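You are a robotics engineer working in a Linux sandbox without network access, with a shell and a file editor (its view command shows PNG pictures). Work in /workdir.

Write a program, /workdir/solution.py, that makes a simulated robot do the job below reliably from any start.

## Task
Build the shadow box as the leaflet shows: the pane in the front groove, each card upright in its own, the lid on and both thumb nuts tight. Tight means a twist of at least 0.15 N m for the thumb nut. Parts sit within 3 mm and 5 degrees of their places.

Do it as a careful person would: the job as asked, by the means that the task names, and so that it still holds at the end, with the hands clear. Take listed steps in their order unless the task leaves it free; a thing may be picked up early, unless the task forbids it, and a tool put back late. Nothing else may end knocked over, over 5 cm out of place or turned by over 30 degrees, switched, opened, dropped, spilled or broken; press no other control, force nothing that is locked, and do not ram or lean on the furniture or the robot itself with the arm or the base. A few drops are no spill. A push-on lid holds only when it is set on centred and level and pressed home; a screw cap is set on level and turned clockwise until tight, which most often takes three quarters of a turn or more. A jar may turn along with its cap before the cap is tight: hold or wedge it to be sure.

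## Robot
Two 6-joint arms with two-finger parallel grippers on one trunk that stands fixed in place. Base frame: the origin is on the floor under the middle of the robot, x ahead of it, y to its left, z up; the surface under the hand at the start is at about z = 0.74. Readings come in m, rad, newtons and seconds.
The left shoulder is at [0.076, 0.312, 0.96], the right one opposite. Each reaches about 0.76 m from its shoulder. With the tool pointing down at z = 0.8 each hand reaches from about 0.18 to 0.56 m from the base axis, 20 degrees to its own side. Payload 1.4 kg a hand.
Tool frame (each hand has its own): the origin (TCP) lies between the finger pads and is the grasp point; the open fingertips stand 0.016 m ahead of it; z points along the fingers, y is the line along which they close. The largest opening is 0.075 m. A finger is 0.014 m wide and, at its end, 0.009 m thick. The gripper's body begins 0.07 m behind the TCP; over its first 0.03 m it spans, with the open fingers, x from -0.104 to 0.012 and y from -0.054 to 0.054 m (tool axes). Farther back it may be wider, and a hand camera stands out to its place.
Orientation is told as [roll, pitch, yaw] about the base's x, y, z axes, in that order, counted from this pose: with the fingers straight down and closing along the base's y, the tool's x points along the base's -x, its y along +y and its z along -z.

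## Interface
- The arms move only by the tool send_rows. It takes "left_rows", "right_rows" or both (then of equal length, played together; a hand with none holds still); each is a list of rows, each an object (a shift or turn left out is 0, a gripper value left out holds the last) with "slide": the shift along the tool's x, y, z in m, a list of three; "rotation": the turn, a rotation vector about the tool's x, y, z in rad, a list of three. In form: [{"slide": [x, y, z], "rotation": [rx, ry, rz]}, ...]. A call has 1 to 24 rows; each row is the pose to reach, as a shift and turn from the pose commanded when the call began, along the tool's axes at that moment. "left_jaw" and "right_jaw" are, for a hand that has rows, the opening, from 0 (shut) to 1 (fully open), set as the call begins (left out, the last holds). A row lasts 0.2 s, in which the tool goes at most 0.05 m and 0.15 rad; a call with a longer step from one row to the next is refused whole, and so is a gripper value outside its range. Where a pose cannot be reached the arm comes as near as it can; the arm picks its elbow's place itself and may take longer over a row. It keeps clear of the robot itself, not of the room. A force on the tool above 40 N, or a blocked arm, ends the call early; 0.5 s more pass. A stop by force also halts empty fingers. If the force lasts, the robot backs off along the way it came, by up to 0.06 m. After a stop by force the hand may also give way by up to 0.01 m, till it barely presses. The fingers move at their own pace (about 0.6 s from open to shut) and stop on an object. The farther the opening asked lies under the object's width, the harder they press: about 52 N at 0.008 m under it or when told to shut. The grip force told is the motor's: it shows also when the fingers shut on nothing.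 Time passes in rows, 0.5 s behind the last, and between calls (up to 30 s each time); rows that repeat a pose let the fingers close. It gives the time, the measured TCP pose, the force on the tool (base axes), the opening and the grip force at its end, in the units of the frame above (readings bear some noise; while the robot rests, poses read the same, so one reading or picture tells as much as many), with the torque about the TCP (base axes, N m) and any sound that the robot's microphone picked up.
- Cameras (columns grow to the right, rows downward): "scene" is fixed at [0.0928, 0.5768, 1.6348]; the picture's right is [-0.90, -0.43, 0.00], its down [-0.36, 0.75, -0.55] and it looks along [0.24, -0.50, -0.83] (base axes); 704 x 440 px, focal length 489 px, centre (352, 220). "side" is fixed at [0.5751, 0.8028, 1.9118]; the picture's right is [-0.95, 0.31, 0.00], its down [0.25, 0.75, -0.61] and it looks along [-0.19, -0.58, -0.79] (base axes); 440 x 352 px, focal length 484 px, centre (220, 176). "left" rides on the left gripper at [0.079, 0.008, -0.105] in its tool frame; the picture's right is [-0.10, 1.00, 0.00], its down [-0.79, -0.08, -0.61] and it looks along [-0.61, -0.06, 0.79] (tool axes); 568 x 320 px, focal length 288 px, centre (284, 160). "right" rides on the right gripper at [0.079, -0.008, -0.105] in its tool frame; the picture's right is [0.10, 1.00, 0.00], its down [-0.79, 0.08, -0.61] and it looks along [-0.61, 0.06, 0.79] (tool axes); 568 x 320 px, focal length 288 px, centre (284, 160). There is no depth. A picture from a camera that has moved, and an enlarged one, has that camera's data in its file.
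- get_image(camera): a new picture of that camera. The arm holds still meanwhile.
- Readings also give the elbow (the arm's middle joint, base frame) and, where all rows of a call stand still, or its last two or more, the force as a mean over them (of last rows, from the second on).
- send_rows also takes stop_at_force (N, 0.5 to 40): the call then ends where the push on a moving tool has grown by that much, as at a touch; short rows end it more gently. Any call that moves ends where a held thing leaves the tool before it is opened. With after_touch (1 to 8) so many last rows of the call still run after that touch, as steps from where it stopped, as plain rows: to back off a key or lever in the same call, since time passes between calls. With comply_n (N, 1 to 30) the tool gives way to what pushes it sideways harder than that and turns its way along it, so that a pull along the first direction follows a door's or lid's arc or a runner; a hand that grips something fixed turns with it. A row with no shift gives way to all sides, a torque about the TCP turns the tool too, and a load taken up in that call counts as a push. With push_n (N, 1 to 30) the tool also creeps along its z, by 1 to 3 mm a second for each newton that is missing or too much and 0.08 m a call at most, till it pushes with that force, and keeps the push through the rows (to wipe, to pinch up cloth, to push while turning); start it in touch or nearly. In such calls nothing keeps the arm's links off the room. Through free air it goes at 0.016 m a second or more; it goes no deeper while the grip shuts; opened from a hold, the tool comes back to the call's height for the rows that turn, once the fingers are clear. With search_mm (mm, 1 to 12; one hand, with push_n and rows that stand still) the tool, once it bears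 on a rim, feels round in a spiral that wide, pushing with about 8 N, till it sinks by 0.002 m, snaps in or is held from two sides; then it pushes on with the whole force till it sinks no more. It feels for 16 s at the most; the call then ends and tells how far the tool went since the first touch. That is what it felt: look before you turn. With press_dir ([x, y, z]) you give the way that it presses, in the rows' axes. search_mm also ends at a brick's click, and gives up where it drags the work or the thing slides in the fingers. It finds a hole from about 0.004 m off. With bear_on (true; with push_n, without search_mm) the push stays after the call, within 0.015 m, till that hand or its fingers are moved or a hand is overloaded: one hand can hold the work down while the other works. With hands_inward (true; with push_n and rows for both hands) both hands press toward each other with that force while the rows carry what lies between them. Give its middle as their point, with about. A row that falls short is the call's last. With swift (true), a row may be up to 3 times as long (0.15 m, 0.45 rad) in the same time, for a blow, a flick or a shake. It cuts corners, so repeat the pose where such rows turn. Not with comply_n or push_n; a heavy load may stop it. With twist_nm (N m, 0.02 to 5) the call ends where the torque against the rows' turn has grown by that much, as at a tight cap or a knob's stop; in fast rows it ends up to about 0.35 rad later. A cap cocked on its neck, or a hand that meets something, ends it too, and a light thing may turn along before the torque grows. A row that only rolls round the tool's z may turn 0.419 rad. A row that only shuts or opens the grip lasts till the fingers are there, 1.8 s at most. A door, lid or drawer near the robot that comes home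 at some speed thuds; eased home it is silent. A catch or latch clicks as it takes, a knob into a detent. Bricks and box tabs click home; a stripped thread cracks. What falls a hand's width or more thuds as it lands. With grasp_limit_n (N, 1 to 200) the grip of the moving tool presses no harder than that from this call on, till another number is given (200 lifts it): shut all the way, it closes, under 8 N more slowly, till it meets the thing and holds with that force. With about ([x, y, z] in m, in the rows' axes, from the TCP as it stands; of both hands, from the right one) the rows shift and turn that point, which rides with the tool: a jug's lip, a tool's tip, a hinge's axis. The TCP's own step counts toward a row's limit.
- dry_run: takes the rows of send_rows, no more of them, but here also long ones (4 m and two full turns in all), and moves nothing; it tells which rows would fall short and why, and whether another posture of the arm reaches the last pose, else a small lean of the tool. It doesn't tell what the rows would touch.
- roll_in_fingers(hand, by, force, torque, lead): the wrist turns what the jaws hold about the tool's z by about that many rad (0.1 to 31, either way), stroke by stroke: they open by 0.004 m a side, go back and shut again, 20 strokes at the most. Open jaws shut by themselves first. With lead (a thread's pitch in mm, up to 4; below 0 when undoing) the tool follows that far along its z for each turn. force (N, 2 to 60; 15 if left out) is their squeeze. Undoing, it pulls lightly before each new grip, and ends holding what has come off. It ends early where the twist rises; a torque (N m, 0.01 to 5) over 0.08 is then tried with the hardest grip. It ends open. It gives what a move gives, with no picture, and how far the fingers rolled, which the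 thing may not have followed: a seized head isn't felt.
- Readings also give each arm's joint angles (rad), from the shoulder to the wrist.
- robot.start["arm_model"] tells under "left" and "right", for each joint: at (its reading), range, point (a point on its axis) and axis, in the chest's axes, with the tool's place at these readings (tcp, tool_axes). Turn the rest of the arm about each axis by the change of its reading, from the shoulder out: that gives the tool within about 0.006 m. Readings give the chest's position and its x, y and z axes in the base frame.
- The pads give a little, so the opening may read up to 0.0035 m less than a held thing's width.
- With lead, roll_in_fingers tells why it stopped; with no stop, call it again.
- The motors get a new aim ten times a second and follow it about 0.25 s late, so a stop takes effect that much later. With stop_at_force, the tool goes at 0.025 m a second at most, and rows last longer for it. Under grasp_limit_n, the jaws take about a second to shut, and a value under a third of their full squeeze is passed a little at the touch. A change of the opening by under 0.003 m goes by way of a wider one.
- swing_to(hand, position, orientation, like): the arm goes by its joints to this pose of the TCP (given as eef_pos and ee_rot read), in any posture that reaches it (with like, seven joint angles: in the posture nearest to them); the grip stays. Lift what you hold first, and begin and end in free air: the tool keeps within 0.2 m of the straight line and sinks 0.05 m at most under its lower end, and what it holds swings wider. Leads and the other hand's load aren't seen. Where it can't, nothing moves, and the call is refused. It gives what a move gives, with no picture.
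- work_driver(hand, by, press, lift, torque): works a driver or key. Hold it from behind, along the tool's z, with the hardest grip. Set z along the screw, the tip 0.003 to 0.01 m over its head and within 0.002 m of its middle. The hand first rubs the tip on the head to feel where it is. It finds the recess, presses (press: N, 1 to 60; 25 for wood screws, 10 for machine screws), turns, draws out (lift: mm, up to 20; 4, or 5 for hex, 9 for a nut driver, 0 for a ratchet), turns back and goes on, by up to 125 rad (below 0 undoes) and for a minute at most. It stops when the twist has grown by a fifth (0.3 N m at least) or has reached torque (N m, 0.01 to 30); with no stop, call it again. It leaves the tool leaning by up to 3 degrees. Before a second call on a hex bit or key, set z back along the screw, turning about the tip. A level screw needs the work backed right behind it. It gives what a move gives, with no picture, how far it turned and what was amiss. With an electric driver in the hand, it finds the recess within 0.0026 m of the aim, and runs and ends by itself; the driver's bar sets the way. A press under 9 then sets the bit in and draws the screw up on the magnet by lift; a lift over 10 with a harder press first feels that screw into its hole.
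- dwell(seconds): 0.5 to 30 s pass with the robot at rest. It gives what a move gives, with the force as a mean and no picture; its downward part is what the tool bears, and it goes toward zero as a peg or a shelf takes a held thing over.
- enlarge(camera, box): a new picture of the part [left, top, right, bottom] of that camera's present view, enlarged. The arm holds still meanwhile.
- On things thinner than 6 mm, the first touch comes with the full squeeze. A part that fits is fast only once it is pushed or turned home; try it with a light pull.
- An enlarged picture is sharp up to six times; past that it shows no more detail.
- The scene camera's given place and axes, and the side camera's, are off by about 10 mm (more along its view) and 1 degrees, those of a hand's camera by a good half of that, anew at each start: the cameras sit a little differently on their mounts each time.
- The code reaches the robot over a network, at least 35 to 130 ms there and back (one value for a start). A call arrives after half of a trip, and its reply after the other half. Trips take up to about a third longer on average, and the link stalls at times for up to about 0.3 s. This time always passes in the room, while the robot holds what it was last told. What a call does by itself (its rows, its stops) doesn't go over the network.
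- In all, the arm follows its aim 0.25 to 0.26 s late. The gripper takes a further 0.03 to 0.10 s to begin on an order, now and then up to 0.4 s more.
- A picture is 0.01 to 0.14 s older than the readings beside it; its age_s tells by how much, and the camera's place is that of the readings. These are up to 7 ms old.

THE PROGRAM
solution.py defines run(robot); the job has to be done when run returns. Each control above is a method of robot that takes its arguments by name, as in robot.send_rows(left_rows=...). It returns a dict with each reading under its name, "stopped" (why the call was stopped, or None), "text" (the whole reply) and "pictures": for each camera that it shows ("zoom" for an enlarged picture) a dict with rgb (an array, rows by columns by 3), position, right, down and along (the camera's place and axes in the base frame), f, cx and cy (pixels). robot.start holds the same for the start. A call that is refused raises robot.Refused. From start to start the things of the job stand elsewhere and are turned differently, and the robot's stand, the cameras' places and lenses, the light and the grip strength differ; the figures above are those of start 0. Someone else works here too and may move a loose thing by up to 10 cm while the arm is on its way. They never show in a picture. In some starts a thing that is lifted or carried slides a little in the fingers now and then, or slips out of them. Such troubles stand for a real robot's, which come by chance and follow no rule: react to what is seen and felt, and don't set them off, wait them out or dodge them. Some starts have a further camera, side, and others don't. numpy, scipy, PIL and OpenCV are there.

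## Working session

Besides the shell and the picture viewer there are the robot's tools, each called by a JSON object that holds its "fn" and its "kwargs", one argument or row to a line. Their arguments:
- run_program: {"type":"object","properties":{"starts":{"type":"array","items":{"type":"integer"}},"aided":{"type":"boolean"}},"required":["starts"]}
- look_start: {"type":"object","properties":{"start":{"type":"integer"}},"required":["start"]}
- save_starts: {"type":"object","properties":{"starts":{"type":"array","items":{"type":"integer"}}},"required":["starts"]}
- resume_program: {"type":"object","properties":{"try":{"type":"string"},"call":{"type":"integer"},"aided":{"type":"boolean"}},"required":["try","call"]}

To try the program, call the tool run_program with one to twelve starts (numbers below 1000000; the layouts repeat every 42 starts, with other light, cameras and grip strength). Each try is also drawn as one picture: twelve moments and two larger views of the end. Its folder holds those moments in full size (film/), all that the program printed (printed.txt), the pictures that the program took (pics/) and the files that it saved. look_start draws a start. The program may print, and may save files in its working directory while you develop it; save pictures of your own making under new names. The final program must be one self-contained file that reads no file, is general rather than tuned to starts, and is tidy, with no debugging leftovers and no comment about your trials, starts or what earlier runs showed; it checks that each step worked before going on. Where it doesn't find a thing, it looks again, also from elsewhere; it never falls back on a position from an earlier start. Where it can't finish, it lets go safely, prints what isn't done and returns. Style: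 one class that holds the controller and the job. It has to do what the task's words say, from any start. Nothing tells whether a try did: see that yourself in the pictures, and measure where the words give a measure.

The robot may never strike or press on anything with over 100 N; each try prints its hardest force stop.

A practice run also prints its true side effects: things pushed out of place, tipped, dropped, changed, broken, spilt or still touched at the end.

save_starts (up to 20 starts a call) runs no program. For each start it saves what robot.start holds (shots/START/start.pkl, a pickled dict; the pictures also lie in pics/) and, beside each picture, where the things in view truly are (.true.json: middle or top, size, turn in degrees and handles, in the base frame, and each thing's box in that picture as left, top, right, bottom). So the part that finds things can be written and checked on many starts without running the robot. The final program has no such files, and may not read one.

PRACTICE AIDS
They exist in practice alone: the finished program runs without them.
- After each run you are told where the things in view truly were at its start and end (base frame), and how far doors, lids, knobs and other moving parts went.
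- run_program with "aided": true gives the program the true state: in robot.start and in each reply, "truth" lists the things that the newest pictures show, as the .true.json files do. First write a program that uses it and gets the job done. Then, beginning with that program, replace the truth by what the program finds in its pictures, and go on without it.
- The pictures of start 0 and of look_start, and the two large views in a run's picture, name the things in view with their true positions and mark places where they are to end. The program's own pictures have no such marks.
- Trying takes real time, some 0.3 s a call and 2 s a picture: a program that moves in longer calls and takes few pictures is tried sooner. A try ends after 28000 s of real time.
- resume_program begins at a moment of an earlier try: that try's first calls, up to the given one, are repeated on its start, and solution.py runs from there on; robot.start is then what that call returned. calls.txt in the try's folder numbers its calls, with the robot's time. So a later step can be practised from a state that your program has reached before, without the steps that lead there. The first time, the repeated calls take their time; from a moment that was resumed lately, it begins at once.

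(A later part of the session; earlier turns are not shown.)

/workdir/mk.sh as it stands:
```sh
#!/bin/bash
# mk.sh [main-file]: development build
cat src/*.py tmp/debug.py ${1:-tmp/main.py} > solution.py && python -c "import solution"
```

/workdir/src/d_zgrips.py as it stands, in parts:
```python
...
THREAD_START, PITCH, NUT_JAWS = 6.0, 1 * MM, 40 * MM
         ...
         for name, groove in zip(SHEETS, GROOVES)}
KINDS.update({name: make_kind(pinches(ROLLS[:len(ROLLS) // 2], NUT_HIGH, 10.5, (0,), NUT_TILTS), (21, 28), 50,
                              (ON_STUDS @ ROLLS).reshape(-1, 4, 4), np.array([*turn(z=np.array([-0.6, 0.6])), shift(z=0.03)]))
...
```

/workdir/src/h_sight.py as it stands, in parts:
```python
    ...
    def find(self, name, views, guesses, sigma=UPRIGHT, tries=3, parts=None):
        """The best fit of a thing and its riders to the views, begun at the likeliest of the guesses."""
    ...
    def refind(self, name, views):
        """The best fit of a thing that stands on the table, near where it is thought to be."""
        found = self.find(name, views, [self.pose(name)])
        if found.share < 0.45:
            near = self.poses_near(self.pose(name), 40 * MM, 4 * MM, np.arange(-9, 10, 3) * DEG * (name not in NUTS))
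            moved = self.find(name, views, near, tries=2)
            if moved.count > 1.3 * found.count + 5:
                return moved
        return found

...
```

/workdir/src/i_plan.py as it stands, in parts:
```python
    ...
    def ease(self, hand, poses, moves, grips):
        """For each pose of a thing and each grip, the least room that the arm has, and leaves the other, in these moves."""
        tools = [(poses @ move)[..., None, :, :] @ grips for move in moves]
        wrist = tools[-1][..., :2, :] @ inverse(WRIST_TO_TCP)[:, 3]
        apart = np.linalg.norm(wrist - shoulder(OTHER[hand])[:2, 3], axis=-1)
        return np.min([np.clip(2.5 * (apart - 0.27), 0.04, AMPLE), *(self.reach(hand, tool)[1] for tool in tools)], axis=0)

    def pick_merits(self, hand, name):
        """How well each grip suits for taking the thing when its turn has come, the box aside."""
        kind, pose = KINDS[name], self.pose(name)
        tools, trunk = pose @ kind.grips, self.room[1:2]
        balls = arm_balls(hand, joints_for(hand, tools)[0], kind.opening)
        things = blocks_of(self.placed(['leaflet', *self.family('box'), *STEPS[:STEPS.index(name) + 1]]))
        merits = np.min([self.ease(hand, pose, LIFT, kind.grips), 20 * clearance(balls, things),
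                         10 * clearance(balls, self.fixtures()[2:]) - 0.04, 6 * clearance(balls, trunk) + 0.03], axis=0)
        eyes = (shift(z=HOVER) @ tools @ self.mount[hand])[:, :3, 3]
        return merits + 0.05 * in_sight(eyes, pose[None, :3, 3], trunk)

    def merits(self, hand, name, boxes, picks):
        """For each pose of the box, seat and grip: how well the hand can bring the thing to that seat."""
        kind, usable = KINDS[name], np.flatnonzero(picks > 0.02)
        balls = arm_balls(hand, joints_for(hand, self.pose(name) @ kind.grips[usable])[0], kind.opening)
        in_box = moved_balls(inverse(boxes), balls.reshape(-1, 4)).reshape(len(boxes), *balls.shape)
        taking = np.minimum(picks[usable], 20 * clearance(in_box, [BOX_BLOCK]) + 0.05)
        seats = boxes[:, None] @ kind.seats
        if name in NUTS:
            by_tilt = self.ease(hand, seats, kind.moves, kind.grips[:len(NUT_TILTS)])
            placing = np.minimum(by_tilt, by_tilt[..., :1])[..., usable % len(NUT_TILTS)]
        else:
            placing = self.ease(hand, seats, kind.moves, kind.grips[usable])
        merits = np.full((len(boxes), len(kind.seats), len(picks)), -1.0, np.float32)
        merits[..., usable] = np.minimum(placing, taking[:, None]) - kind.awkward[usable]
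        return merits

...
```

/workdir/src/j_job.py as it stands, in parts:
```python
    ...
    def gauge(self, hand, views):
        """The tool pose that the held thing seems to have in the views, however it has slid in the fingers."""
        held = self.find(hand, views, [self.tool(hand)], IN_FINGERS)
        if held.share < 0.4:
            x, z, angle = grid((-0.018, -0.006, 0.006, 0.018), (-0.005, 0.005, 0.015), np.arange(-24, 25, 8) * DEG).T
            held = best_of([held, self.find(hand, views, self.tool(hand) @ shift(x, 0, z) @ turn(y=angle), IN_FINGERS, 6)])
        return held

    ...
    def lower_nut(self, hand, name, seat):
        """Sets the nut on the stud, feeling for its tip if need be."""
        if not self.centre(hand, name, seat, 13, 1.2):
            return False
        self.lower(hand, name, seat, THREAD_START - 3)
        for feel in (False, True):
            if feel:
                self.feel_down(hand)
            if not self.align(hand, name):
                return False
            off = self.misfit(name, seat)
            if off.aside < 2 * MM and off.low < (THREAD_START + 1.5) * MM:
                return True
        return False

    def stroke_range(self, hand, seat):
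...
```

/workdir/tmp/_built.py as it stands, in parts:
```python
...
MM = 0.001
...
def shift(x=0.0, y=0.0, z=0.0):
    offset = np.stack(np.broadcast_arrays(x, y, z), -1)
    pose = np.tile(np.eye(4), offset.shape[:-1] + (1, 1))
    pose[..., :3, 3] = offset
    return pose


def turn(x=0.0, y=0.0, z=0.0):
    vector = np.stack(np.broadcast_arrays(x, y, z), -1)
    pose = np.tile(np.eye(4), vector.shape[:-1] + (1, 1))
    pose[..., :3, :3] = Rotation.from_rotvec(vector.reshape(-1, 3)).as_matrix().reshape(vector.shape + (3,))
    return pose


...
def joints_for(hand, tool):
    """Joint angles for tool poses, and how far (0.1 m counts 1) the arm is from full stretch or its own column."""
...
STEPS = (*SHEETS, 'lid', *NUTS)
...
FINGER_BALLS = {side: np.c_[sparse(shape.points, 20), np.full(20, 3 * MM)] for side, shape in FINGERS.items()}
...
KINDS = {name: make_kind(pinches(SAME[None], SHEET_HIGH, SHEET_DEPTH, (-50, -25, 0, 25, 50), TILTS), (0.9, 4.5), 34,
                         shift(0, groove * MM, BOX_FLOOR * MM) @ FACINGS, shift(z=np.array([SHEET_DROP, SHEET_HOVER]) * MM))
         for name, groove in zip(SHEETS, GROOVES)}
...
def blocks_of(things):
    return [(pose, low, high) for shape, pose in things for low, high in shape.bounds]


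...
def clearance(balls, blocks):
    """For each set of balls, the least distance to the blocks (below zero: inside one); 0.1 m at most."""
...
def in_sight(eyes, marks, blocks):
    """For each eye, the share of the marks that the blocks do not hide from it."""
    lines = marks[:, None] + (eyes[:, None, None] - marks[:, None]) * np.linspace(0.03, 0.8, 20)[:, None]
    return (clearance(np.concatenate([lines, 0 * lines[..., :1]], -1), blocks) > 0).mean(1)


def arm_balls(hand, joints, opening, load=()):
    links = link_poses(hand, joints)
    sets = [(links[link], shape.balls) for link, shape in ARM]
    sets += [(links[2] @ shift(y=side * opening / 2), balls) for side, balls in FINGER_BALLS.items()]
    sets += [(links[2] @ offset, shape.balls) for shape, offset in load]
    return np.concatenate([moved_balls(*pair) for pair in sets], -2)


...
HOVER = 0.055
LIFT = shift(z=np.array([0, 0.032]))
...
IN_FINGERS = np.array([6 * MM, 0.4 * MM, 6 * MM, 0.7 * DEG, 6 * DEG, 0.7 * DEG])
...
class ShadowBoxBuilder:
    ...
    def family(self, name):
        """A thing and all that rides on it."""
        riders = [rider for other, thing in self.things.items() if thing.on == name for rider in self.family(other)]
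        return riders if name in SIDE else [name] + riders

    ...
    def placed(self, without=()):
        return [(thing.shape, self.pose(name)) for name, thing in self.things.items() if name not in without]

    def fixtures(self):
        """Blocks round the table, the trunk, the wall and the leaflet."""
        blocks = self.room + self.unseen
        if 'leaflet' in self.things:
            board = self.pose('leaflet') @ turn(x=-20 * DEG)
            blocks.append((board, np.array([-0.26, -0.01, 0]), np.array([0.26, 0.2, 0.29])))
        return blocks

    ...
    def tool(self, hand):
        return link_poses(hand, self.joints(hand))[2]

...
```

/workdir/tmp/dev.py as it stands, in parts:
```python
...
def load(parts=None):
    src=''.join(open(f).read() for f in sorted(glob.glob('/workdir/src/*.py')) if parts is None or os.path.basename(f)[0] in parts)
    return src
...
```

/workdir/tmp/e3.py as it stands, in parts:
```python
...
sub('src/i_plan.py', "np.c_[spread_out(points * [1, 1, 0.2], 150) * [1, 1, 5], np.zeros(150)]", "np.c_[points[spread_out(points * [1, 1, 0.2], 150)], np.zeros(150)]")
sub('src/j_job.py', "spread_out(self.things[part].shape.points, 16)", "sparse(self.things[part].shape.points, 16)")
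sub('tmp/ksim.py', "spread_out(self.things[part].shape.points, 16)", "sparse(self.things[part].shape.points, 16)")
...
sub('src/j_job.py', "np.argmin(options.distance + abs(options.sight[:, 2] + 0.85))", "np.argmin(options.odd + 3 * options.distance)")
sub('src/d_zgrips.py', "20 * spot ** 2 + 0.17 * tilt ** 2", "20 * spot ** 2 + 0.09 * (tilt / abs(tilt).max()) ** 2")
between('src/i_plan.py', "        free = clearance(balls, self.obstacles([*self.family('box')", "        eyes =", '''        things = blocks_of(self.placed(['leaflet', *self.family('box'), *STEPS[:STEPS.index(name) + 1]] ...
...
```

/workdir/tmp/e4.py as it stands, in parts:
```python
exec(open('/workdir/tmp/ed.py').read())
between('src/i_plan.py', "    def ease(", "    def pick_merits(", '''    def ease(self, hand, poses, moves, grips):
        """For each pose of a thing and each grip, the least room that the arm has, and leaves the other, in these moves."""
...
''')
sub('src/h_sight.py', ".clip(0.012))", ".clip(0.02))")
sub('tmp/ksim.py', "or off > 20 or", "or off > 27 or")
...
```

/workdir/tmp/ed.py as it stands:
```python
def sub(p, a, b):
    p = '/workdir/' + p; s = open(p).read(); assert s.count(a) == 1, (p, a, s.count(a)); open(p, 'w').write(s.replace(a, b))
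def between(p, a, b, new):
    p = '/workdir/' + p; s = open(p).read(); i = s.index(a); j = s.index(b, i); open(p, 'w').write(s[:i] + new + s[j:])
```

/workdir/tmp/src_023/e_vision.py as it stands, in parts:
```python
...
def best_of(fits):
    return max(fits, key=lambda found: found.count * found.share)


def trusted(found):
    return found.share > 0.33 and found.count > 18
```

```bash
cd /workdir && awk '$1>=314 && $1<=334' runs/023_start49/log.txt | cut -c1-190 | head -40; python - <<'EOF'
import pickle
calls = pickle.load(open('/workdir/runs/023_start49/dump.pkl', 'rb'))[1]
last=None
for c in calls:
    for t in c[3].get('truth', []) if c[1] != 'send_rows' else []:
        if t['name']=='frame lid' and c[0]<335 and (t['centre'],t['yaw'])!=last: last=(t['centre'],t['yaw']); print(c[0], t['centre'], t['yaw'], t.get('tilt'))
EOF
```

```text
314   561s   find box [313] share 0.56 n 591 [-0.3 2.5 1.4][0.7 0.8 0.4] 0.8s
314   561s   find box [314] share 0.56 n 647 [-0.1 0.9 -0.3][-0.1 -0.3 -0.3] 0.6s
314   561s   find right [313, 314] share 0.66 n 137 [0.9 0.1 0.0][0.1 -0.4 0.1] 0.1s
314   561s   ALIGN True [-0.8 -0.4 55.6][-0.1 -0.1 -0.1] mid believed [-0.8 -0.3 55.6] true [-1.0 -0.2 55.0] tilt 0
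315   566s     slide r [-0.3 1.3 -38.6] left [0.4 0.0 1.5][-0.1 0.1 0.1] F [1.1 1.2 0.6] w 1.7
317   568s     slide r [0.0 0.0 60.0] left [-2.0 1.0 -2.9][-0.0 0.0 -0.0] F [-0.2 -0.4 -1.6] w 15.8
319   568s   find box [318] share 0.60 n 636 [-0.0 2.3 1.5][0.9 1.0 0.6] 1.1s
319   568s   find box [319] share 0.59 n 575 [0.6 -0.5 0.7][-0.1 0.1 0.2] 0.6s
319   568s   find pane [318, 319] share 0.70 n 123 [-0.5 -0.1 0.0][-0.3 0.1 -0.1] 0.1s
319   568s   find pane [318, 319] share 0.43 n 71 [-0.3 -0.2 7.1][0.2 0.1 -0.1] 0.2s
319   568s   find pane [318, 319] share 0.46 n 79 [0.5 -0.3 12.4][0.5 -0.7 -0.3] 0.2s
319   568s   find pane [318, 319] share 0.44 n 93 [0.3 0.2 18.9][-0.3 -0.7 -0.4] 0.2s
319   568s   INSPECT pane [0.6 -0.1 0.2] true [-1.0 -0.2 0.0] yaw 105.0 tilt 0 box [0.372, -0.077] 105.0
319   568s ==  before lid real 1714s cpu 259s
319   568s GRASP lid left [-0 -3 26] tilt 12
320   580s     travel l [0.321 0.148 0.825] left [-6.2 0.2 -0.2] room 0.59 free 38 w 44.0
321   580s   find lid [321] share 0.25 n 78 [1.4 0.8 -5.8][-0.6 0.7 -0.2] 0.2s
321   580s   find lid [321] share 0.56 n 189 [16.0 0.9 -5.0][0.2 0.7 -0.2] 0.4s
322   582s     slide l [-7.4 16.5 -36.1] left [1.3 0.5 1.1][-0.1 0.2 0.4] F [-0.4 0.0 1.4] w 44.0
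323   584s     slide l [-1.5 0.4 -24.8] left [-0.5 -0.7 0.5][-0.1 0.1 0.4] F [0.2 1.4 0.3] w 44.0
326   588s     slide l [0.0 0.0 55.0] left [0.0 -0.1 -3.3][0.0 -0.1 -0.2] F [0.1 0.7 -1.1] w 43.8
326   588s   grasped False w 43.8
326   588s GRASP lid left [0 5 25] tilt -20
327   590s     travel l [0.311 0.164 0.820] left [1.1 0.5 0.8] room 0.72 free 28 w 43.8
328   590s   find lid [328] share 0.20 n 54 [2.1 0.5 0.1][-1.1 -0.3 0.9] 0.2s
328   590s   find lid [328] share 0.28 n 67 [6.3 7.7 6.0][-0.8 -0.8 1.0] 0.3s
328   590s   find lid [328] share 0.79 n 189 [80.8 1.6 0.6][-0.8 -0.1 0.7] 0.5s
328   590s   find lid [328] share 0.80 n 190 [80.8 1.6 0.6][-0.8 -0.1 0.7] 0.1s
328   590s   SEEK lid True
328   590s   grasped False w 43.8
328   590s GRASP lid left [0 0 26] tilt -0
329   592s     travel l [0.313 0.245 0.821] left [-2.1 0.8 0.6] room 0.91 free 39 w 43.8
330   592s   find lid [330] share 0.60 n 176 [-0.5 0.9 -1.1][0.6 0.2 0.1] 0.2s
331   594s     slide l [-2.8 0.3 -31.5] left [1.4 -0.1 0.6][0.2 0.2 0.1] F [-0.1 -0.7 1.4] w 43.8
332   596s     slide l [-1.4 -0.2 -24.6] left [-0.3 -0.3 1.2][-0.0 -0.0 0.0] F [-2.0 0.1 1.6] w 43.8
333   597s   grasped True w 14.8
334   600s     slide l [0.0 0.0 130.0] left [1.8 0.2 -2.2][-0.0 0.1 -0.2] F [-0.3 0.6 -2.7] w 14.8
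3 [0.337, 0.138, 0.753] -90.0 0
321 [0.337, 0.163, 0.753] -90.0 0
328 [0.335, 0.236, 0.753] -90.0 0
```

```bash
cd /workdir && python - <<'EOF'
exec(open('tmp/ed.py').read())
sub('src/e_vision.py', '''def trusted(found):''', '''def clearly_better(found, other):
    """The first of two fits, unless the other one matches clearly more edges."""
    return other if other.count > 1.25 * found.count + 5 else found


def trusted(found):''')
sub('src/h_sight.py', '''            moved = self.find(name, views, near, tries=2)
            if moved.count > 1.3 * found.count + 5:
                return moved
        return found''', '''            return clearly_better(found, self.find(name, views, near, tries=2))
        return found''')
sub('src/j_job.py', '''held = best_of([held, self.find(hand, views, self.tool(hand) @ shift(x, 0, z) @ turn(y=angle), IN_FINGERS, 6)])''',
 '''slid = self.tool(hand) @ shift(x, 0, z) @ turn(y=angle)
            return clearly_better(held, self.find(hand, views, slid, IN_FINGERS, 6))''')
sub('src/i_plan.py', '''10 * clearance(balls, self.fixtures()[2:]) - 0.04, 6 * clearance(balls, trunk) + 0.03], axis=0)''',
 '''10 * clearance(balls, self.fixtures()[2:]) - 0.04, 8 * clearance(balls, trunk) + 0.06,
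                         12 * clearance(balls[:, -2 * len(FINGER_BALLS[1]):], trunk) - 0.09], axis=0)''')
sub('src/d_zgrips.py', '(21, 28), 50,', '(21, 28), 44,')
sub('src/j_job.py', '''            if off.aside < 2 * MM and off.low < (THREAD_START + 1.5) * MM:
                return True
        return False
''', '''            if off.aside < 2 * MM and off.low < (THREAD_START + 1.5) * MM:
                return True
        return False
''')
EOF
cat tmp/kall.sh; sed -n 1,200p tmp/ksim.py | head -90
```

```text
#!/bin/bash
export OMP_NUM_THREADS=1 OPENBLAS_NUM_THREADS=1; cd /workdir
python tmp/ksim.py ${1:-0} 2 4 14 10 12 13 15 0 1 3 > tmp/k1.txt 2>&1 & sleep 3
python tmp/ksim.py ${1:-0} 5 6 7 8 9 11 16 17 18 19 > tmp/k2.txt 2>&1; wait
cat tmp/k1.txt tmp/k2.txt | sed -E 's/; (FIX|TRUNK|LIMIT) [a-z ]+ (slide<settle|set_jaws<grasp|slide<rise|set_jaws<release) -?[0-9.]+//g' | cut -c1-420
"""kinematic walk through the whole job on truth layouts"""
exec(open('/workdir/tmp/p1.py').read())
class K(ShadowBoxBuilder):
    def note(self, *a): self.notes.append(' '.join(map(str, a)))
    def play(self, hand, path, opening=None, **o):
        if opening is not None: self.now[hand + '_grip_width'] = max(opening, self.width)
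        path = np.asarray(path); dense = np.vstack([joint_line(a, b, 0.01) for a, b in zip([self.aim[hand], *path], path)]) + self.offsets[hand]
        balls = arm_balls(hand, dense, self.opening(hand))
        arm = clearance(balls, blocks_of(self.arm(OTHER[hand]))).min(); fix = clearance(balls, self.fixtures()[2:]).min(); tr = clearance(balls, self.room[1:2]).min()
        who = sys._getframe(1).f_code.co_name + '<' + sys._getframe(2).f_code.co_name
        if arm < 0.024: self.note('ARM', self.step, hand, who, f'{arm * 1e3:.0f}')
        if fix < 0.02: self.note('FIX', self.step, hand, who, f'{fix * 1e3:.0f}')
        if tr < 0.008: self.note('TRUNK', self.step, hand, who, f'{tr * 1e3:.0f}')
        if who.startswith('travel'):
            th = clearance(arm_balls(hand, dense, self.opening(hand), self.parts(hand)), blocks_of(self.placed(self.family(hand)))).min()
            if th < 0.006: self.note('THING', self.step, hand, who, f'{th * 1e3:.0f}')
        lim = np.minimum(path - JOINT_LOW, JOINT_HIGH - path).min()
        if lim < -0.01: self.note('LIMIT', self.step, hand, who, f'{lim:.2f}')
        self.rows += len(path); self.aim[hand] = path[-1]; self.now[hand + '_joint angles'] = np.insert(path[-1], 2, 0); return True
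    def travel(self, hand, goal, *a, **kw):
        r = super().travel(hand, goal, *a, **kw)
        if not r: self.note('NOTRAVEL', self.step, hand)
        return r
    def grasp(self, hand, name, grip):
        self.width = KINDS[name].widths.mean(); r = super().grasp(hand, name, grip); self.hands += hand[0] if name in STEPS else '*'
        if name in NUTS: self.hands += f'{np.degrees(np.arcsin(grip[2, 0])):.0f}'
        return r
    def look(self, *a): return None
    def locate(self, *a): return True
    def align(self, *a): return True
    def seated(self, *a): return True
    def gauge(self, hand, v): return SimpleNamespace(pose=self.tool(hand), share=1, count=100)
    def survey(self): pass
    def watch(self, hand, name, seat, anew=False):
        super().watch(hand, name, seat, anew); o = OTHER[hand]
        marks = [apply(self.pose(part), sparse(self.things[part].shape.points, 16)) for part in (name, 'box')]
        cam = self.tool(o) @ self.mount[o]; eye = cam[None, :3, 3]; d = np.mean(marks, (0, 1)) - eye[0]
        s = [in_sight(eye, m, blocks_of(self.arm(hand)))[0] for m in marks]; off = np.degrees(np.arccos(d @ cam[:3, 2] / np.linalg.norm(d))); face = abs(d @ self.tool(hand)[:3, 1]) / np.linalg.norm(d)
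        if s[0] < (0.2 if name in NUTS else 0.6) or s[1] < 0.6 or off > 27 or (face < 0.25 and name in SHEETS): self.note('VIEW', name, fmt(s, 1, 2), f'off {off:.0f} face {face:.2f}')
    def roll(self, hand, seat, end, **o):
        r = super().roll(hand, seat, end, **o); self.strokes += 1
        if o and r[0] < 1.5: self.note('SHORT', self.step, f'{r[0]:.2f}')
        return r[0], True
    def tighten(self, *a): return True
    def carry_out(self, name): self.step = name; super().carry_out(name)
def ksim(s, seed):
    b = from_truth(s, seed * 100); b.__class__ = K; b.now = dict(b.now); b.notes, b.rows, b.hands, b.step, b.width, b.strokes = [], 0, '', '', 0, 0
    rng = np.random.default_rng(seed * 100 + s)
    if seed:
        for n in ('box', *HOLDERS, 'lid', *NUTS): b.put(n, b.pose(n) @ standing(*rng.normal(size=2) * 0.004, rng.normal() * 0.03, 0))
    b.unseen = [slab((-1, 2), (-2, min(-.435, b.pose('pane holder')[1, 3] - .16, min(b.pose(n)[1, 3] for n in NUTS) - 0.1)), (0, 2))]
    t = time.process_time(); b.build()
    print(s, seed, b.hands, ps(b.pose('box')), f'rows {b.rows} cpu {time.process_time() - t:.0f}', '; '.join(dict.fromkeys(b.notes)), flush=True)
    return b
if sys.argv[0].endswith('ksim.py'):
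    for s in map(int, sys.argv[2:]): ksim(s, int(sys.argv[1]))
```

```bash
cd /workdir && cat tmp/main.py && ./mk.sh && (OMP_NUM_THREADS=1 python tmp/ksim.py 0 12 14 2>&1 | cut -c1-400)
```

```text
def main(b):
    b.build(); log('DONE', b.done)
12 0 lrrrrrrrlr23r-0 [0.318 -0.064]-8 rows 1175 cpu 47 TRUNK lid left slide<grasp -7; TRUNK lid left set_jaws<grasp -7; TRUNK lid left slide<rise -7
14 0 *lrlrrrrrlr23r-0 [0.320 -0.120]-30 rows 1348 cpu 67 FIX second nut right travel<travel 17; FIX second nut right slide<settle 17; FIX second nut right slide<grasp 17; FIX second nut right set_jaws<grasp 17; FIX second nut right slide<rise 17
```

```bash
cd /workdir && python - <<'EOF'
exec(open('tmp/ed.py').read())
between('src/i_plan.py', "    def pick_merits(self, hand, name):", "    def merits(self, hand, name, boxes, picks):", '''    def pick_merits(self, hand, name):
        """How well each grip suits for taking the thing when its turn has come, the box aside."""
        kind, pose = KINDS[name], self.pose(name)
        tools, trunk = pose @ kind.grips, self.room[1:2]
        joints = joints_for(hand, tools)[0]
        balls, as_read = (arm_balls(hand, angles, kind.opening) for angles in (joints, joints - self.offsets[hand]))
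        things = blocks_of(self.placed(['leaflet', *self.family('box'), *STEPS[:STEPS.index(name) + 1]]))
        merits = np.min([self.ease(hand, pose, LIFT, kind.grips), 20 * clearance(balls, things),
                         10 * clearance(balls, self.fixtures()[2:]) - 0.04, 8 * clearance(as_read, trunk) + 0.05,
                         12 * clearance(as_read[:, -2 * len(FINGER_BALLS[1]):], trunk) - 0.09], axis=0)
        eyes = (shift(z=HOVER) @ tools @ self.mount[hand])[:, :3, 3]
        return merits + 0.05 * in_sight(eyes, pose[None, :3, 3], trunk)

''')
EOF
cat tmp/ed.py; grep -n "def merits" src/i_plan.py; ./mk.sh && (OMP_NUM_THREADS=1 python tmp/ksim.py 1 12 14 2>&1 | cut -c1-300 & OMP_NUM_THREADS=1 python tmp/ksim.py 2 12 14 2>&1 | cut -c1-300; wait)
```

```text
def sub(p, a, b):
    p = '/workdir/' + p; s = open(p).read(); assert s.count(a) == 1, (p, a, s.count(a)); open(p, 'w').write(s.replace(a, b))
def between(p, a, b, new):
    p = '/workdir/' + p; s = open(p).read(); i = s.index(a); j = s.index(b, i); open(p, 'w').write(s[:i] + new + s[j:])
24:    def merits(self, hand, name, boxes, picks):
12 1 *lrrrrrrrlr23r-0 [0.300 -0.080]-30 rows 1310 cpu 55 TRUNK first nut right travel<travel 5; TRUNK first nut right slide<settle 5; TRUNK first nut right slide<grasp 5
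14 1 *lrlrrrlrlr13r13 [0.340 -0.080]150 rows 1417 cpu 79 TRUNK first nut right slide<grasp -2; TRUNK first nut right set_jaws<grasp -2; TRUNK first nut right slide<rise -2
12 2 *rrrrrrrrlr23r-0 [0.340 -0.100]-30 rows 1249 cpu 69 TRUNK first nut right travel<travel 6; TRUNK first nut right slide<settle 6; TRUNK first nut right slide<grasp 6
14 2 *lrlrrrlrlr23r-0 [0.280 -0.060]105 rows 1441 cpu 68 FIX second nut right travel<travel 16; FIX second nut right slide<settle 16; FIX second nut right slide<grasp 16; FIX second nut right set_jaws<grasp 16; FIX second nut right slide<rise 16
```

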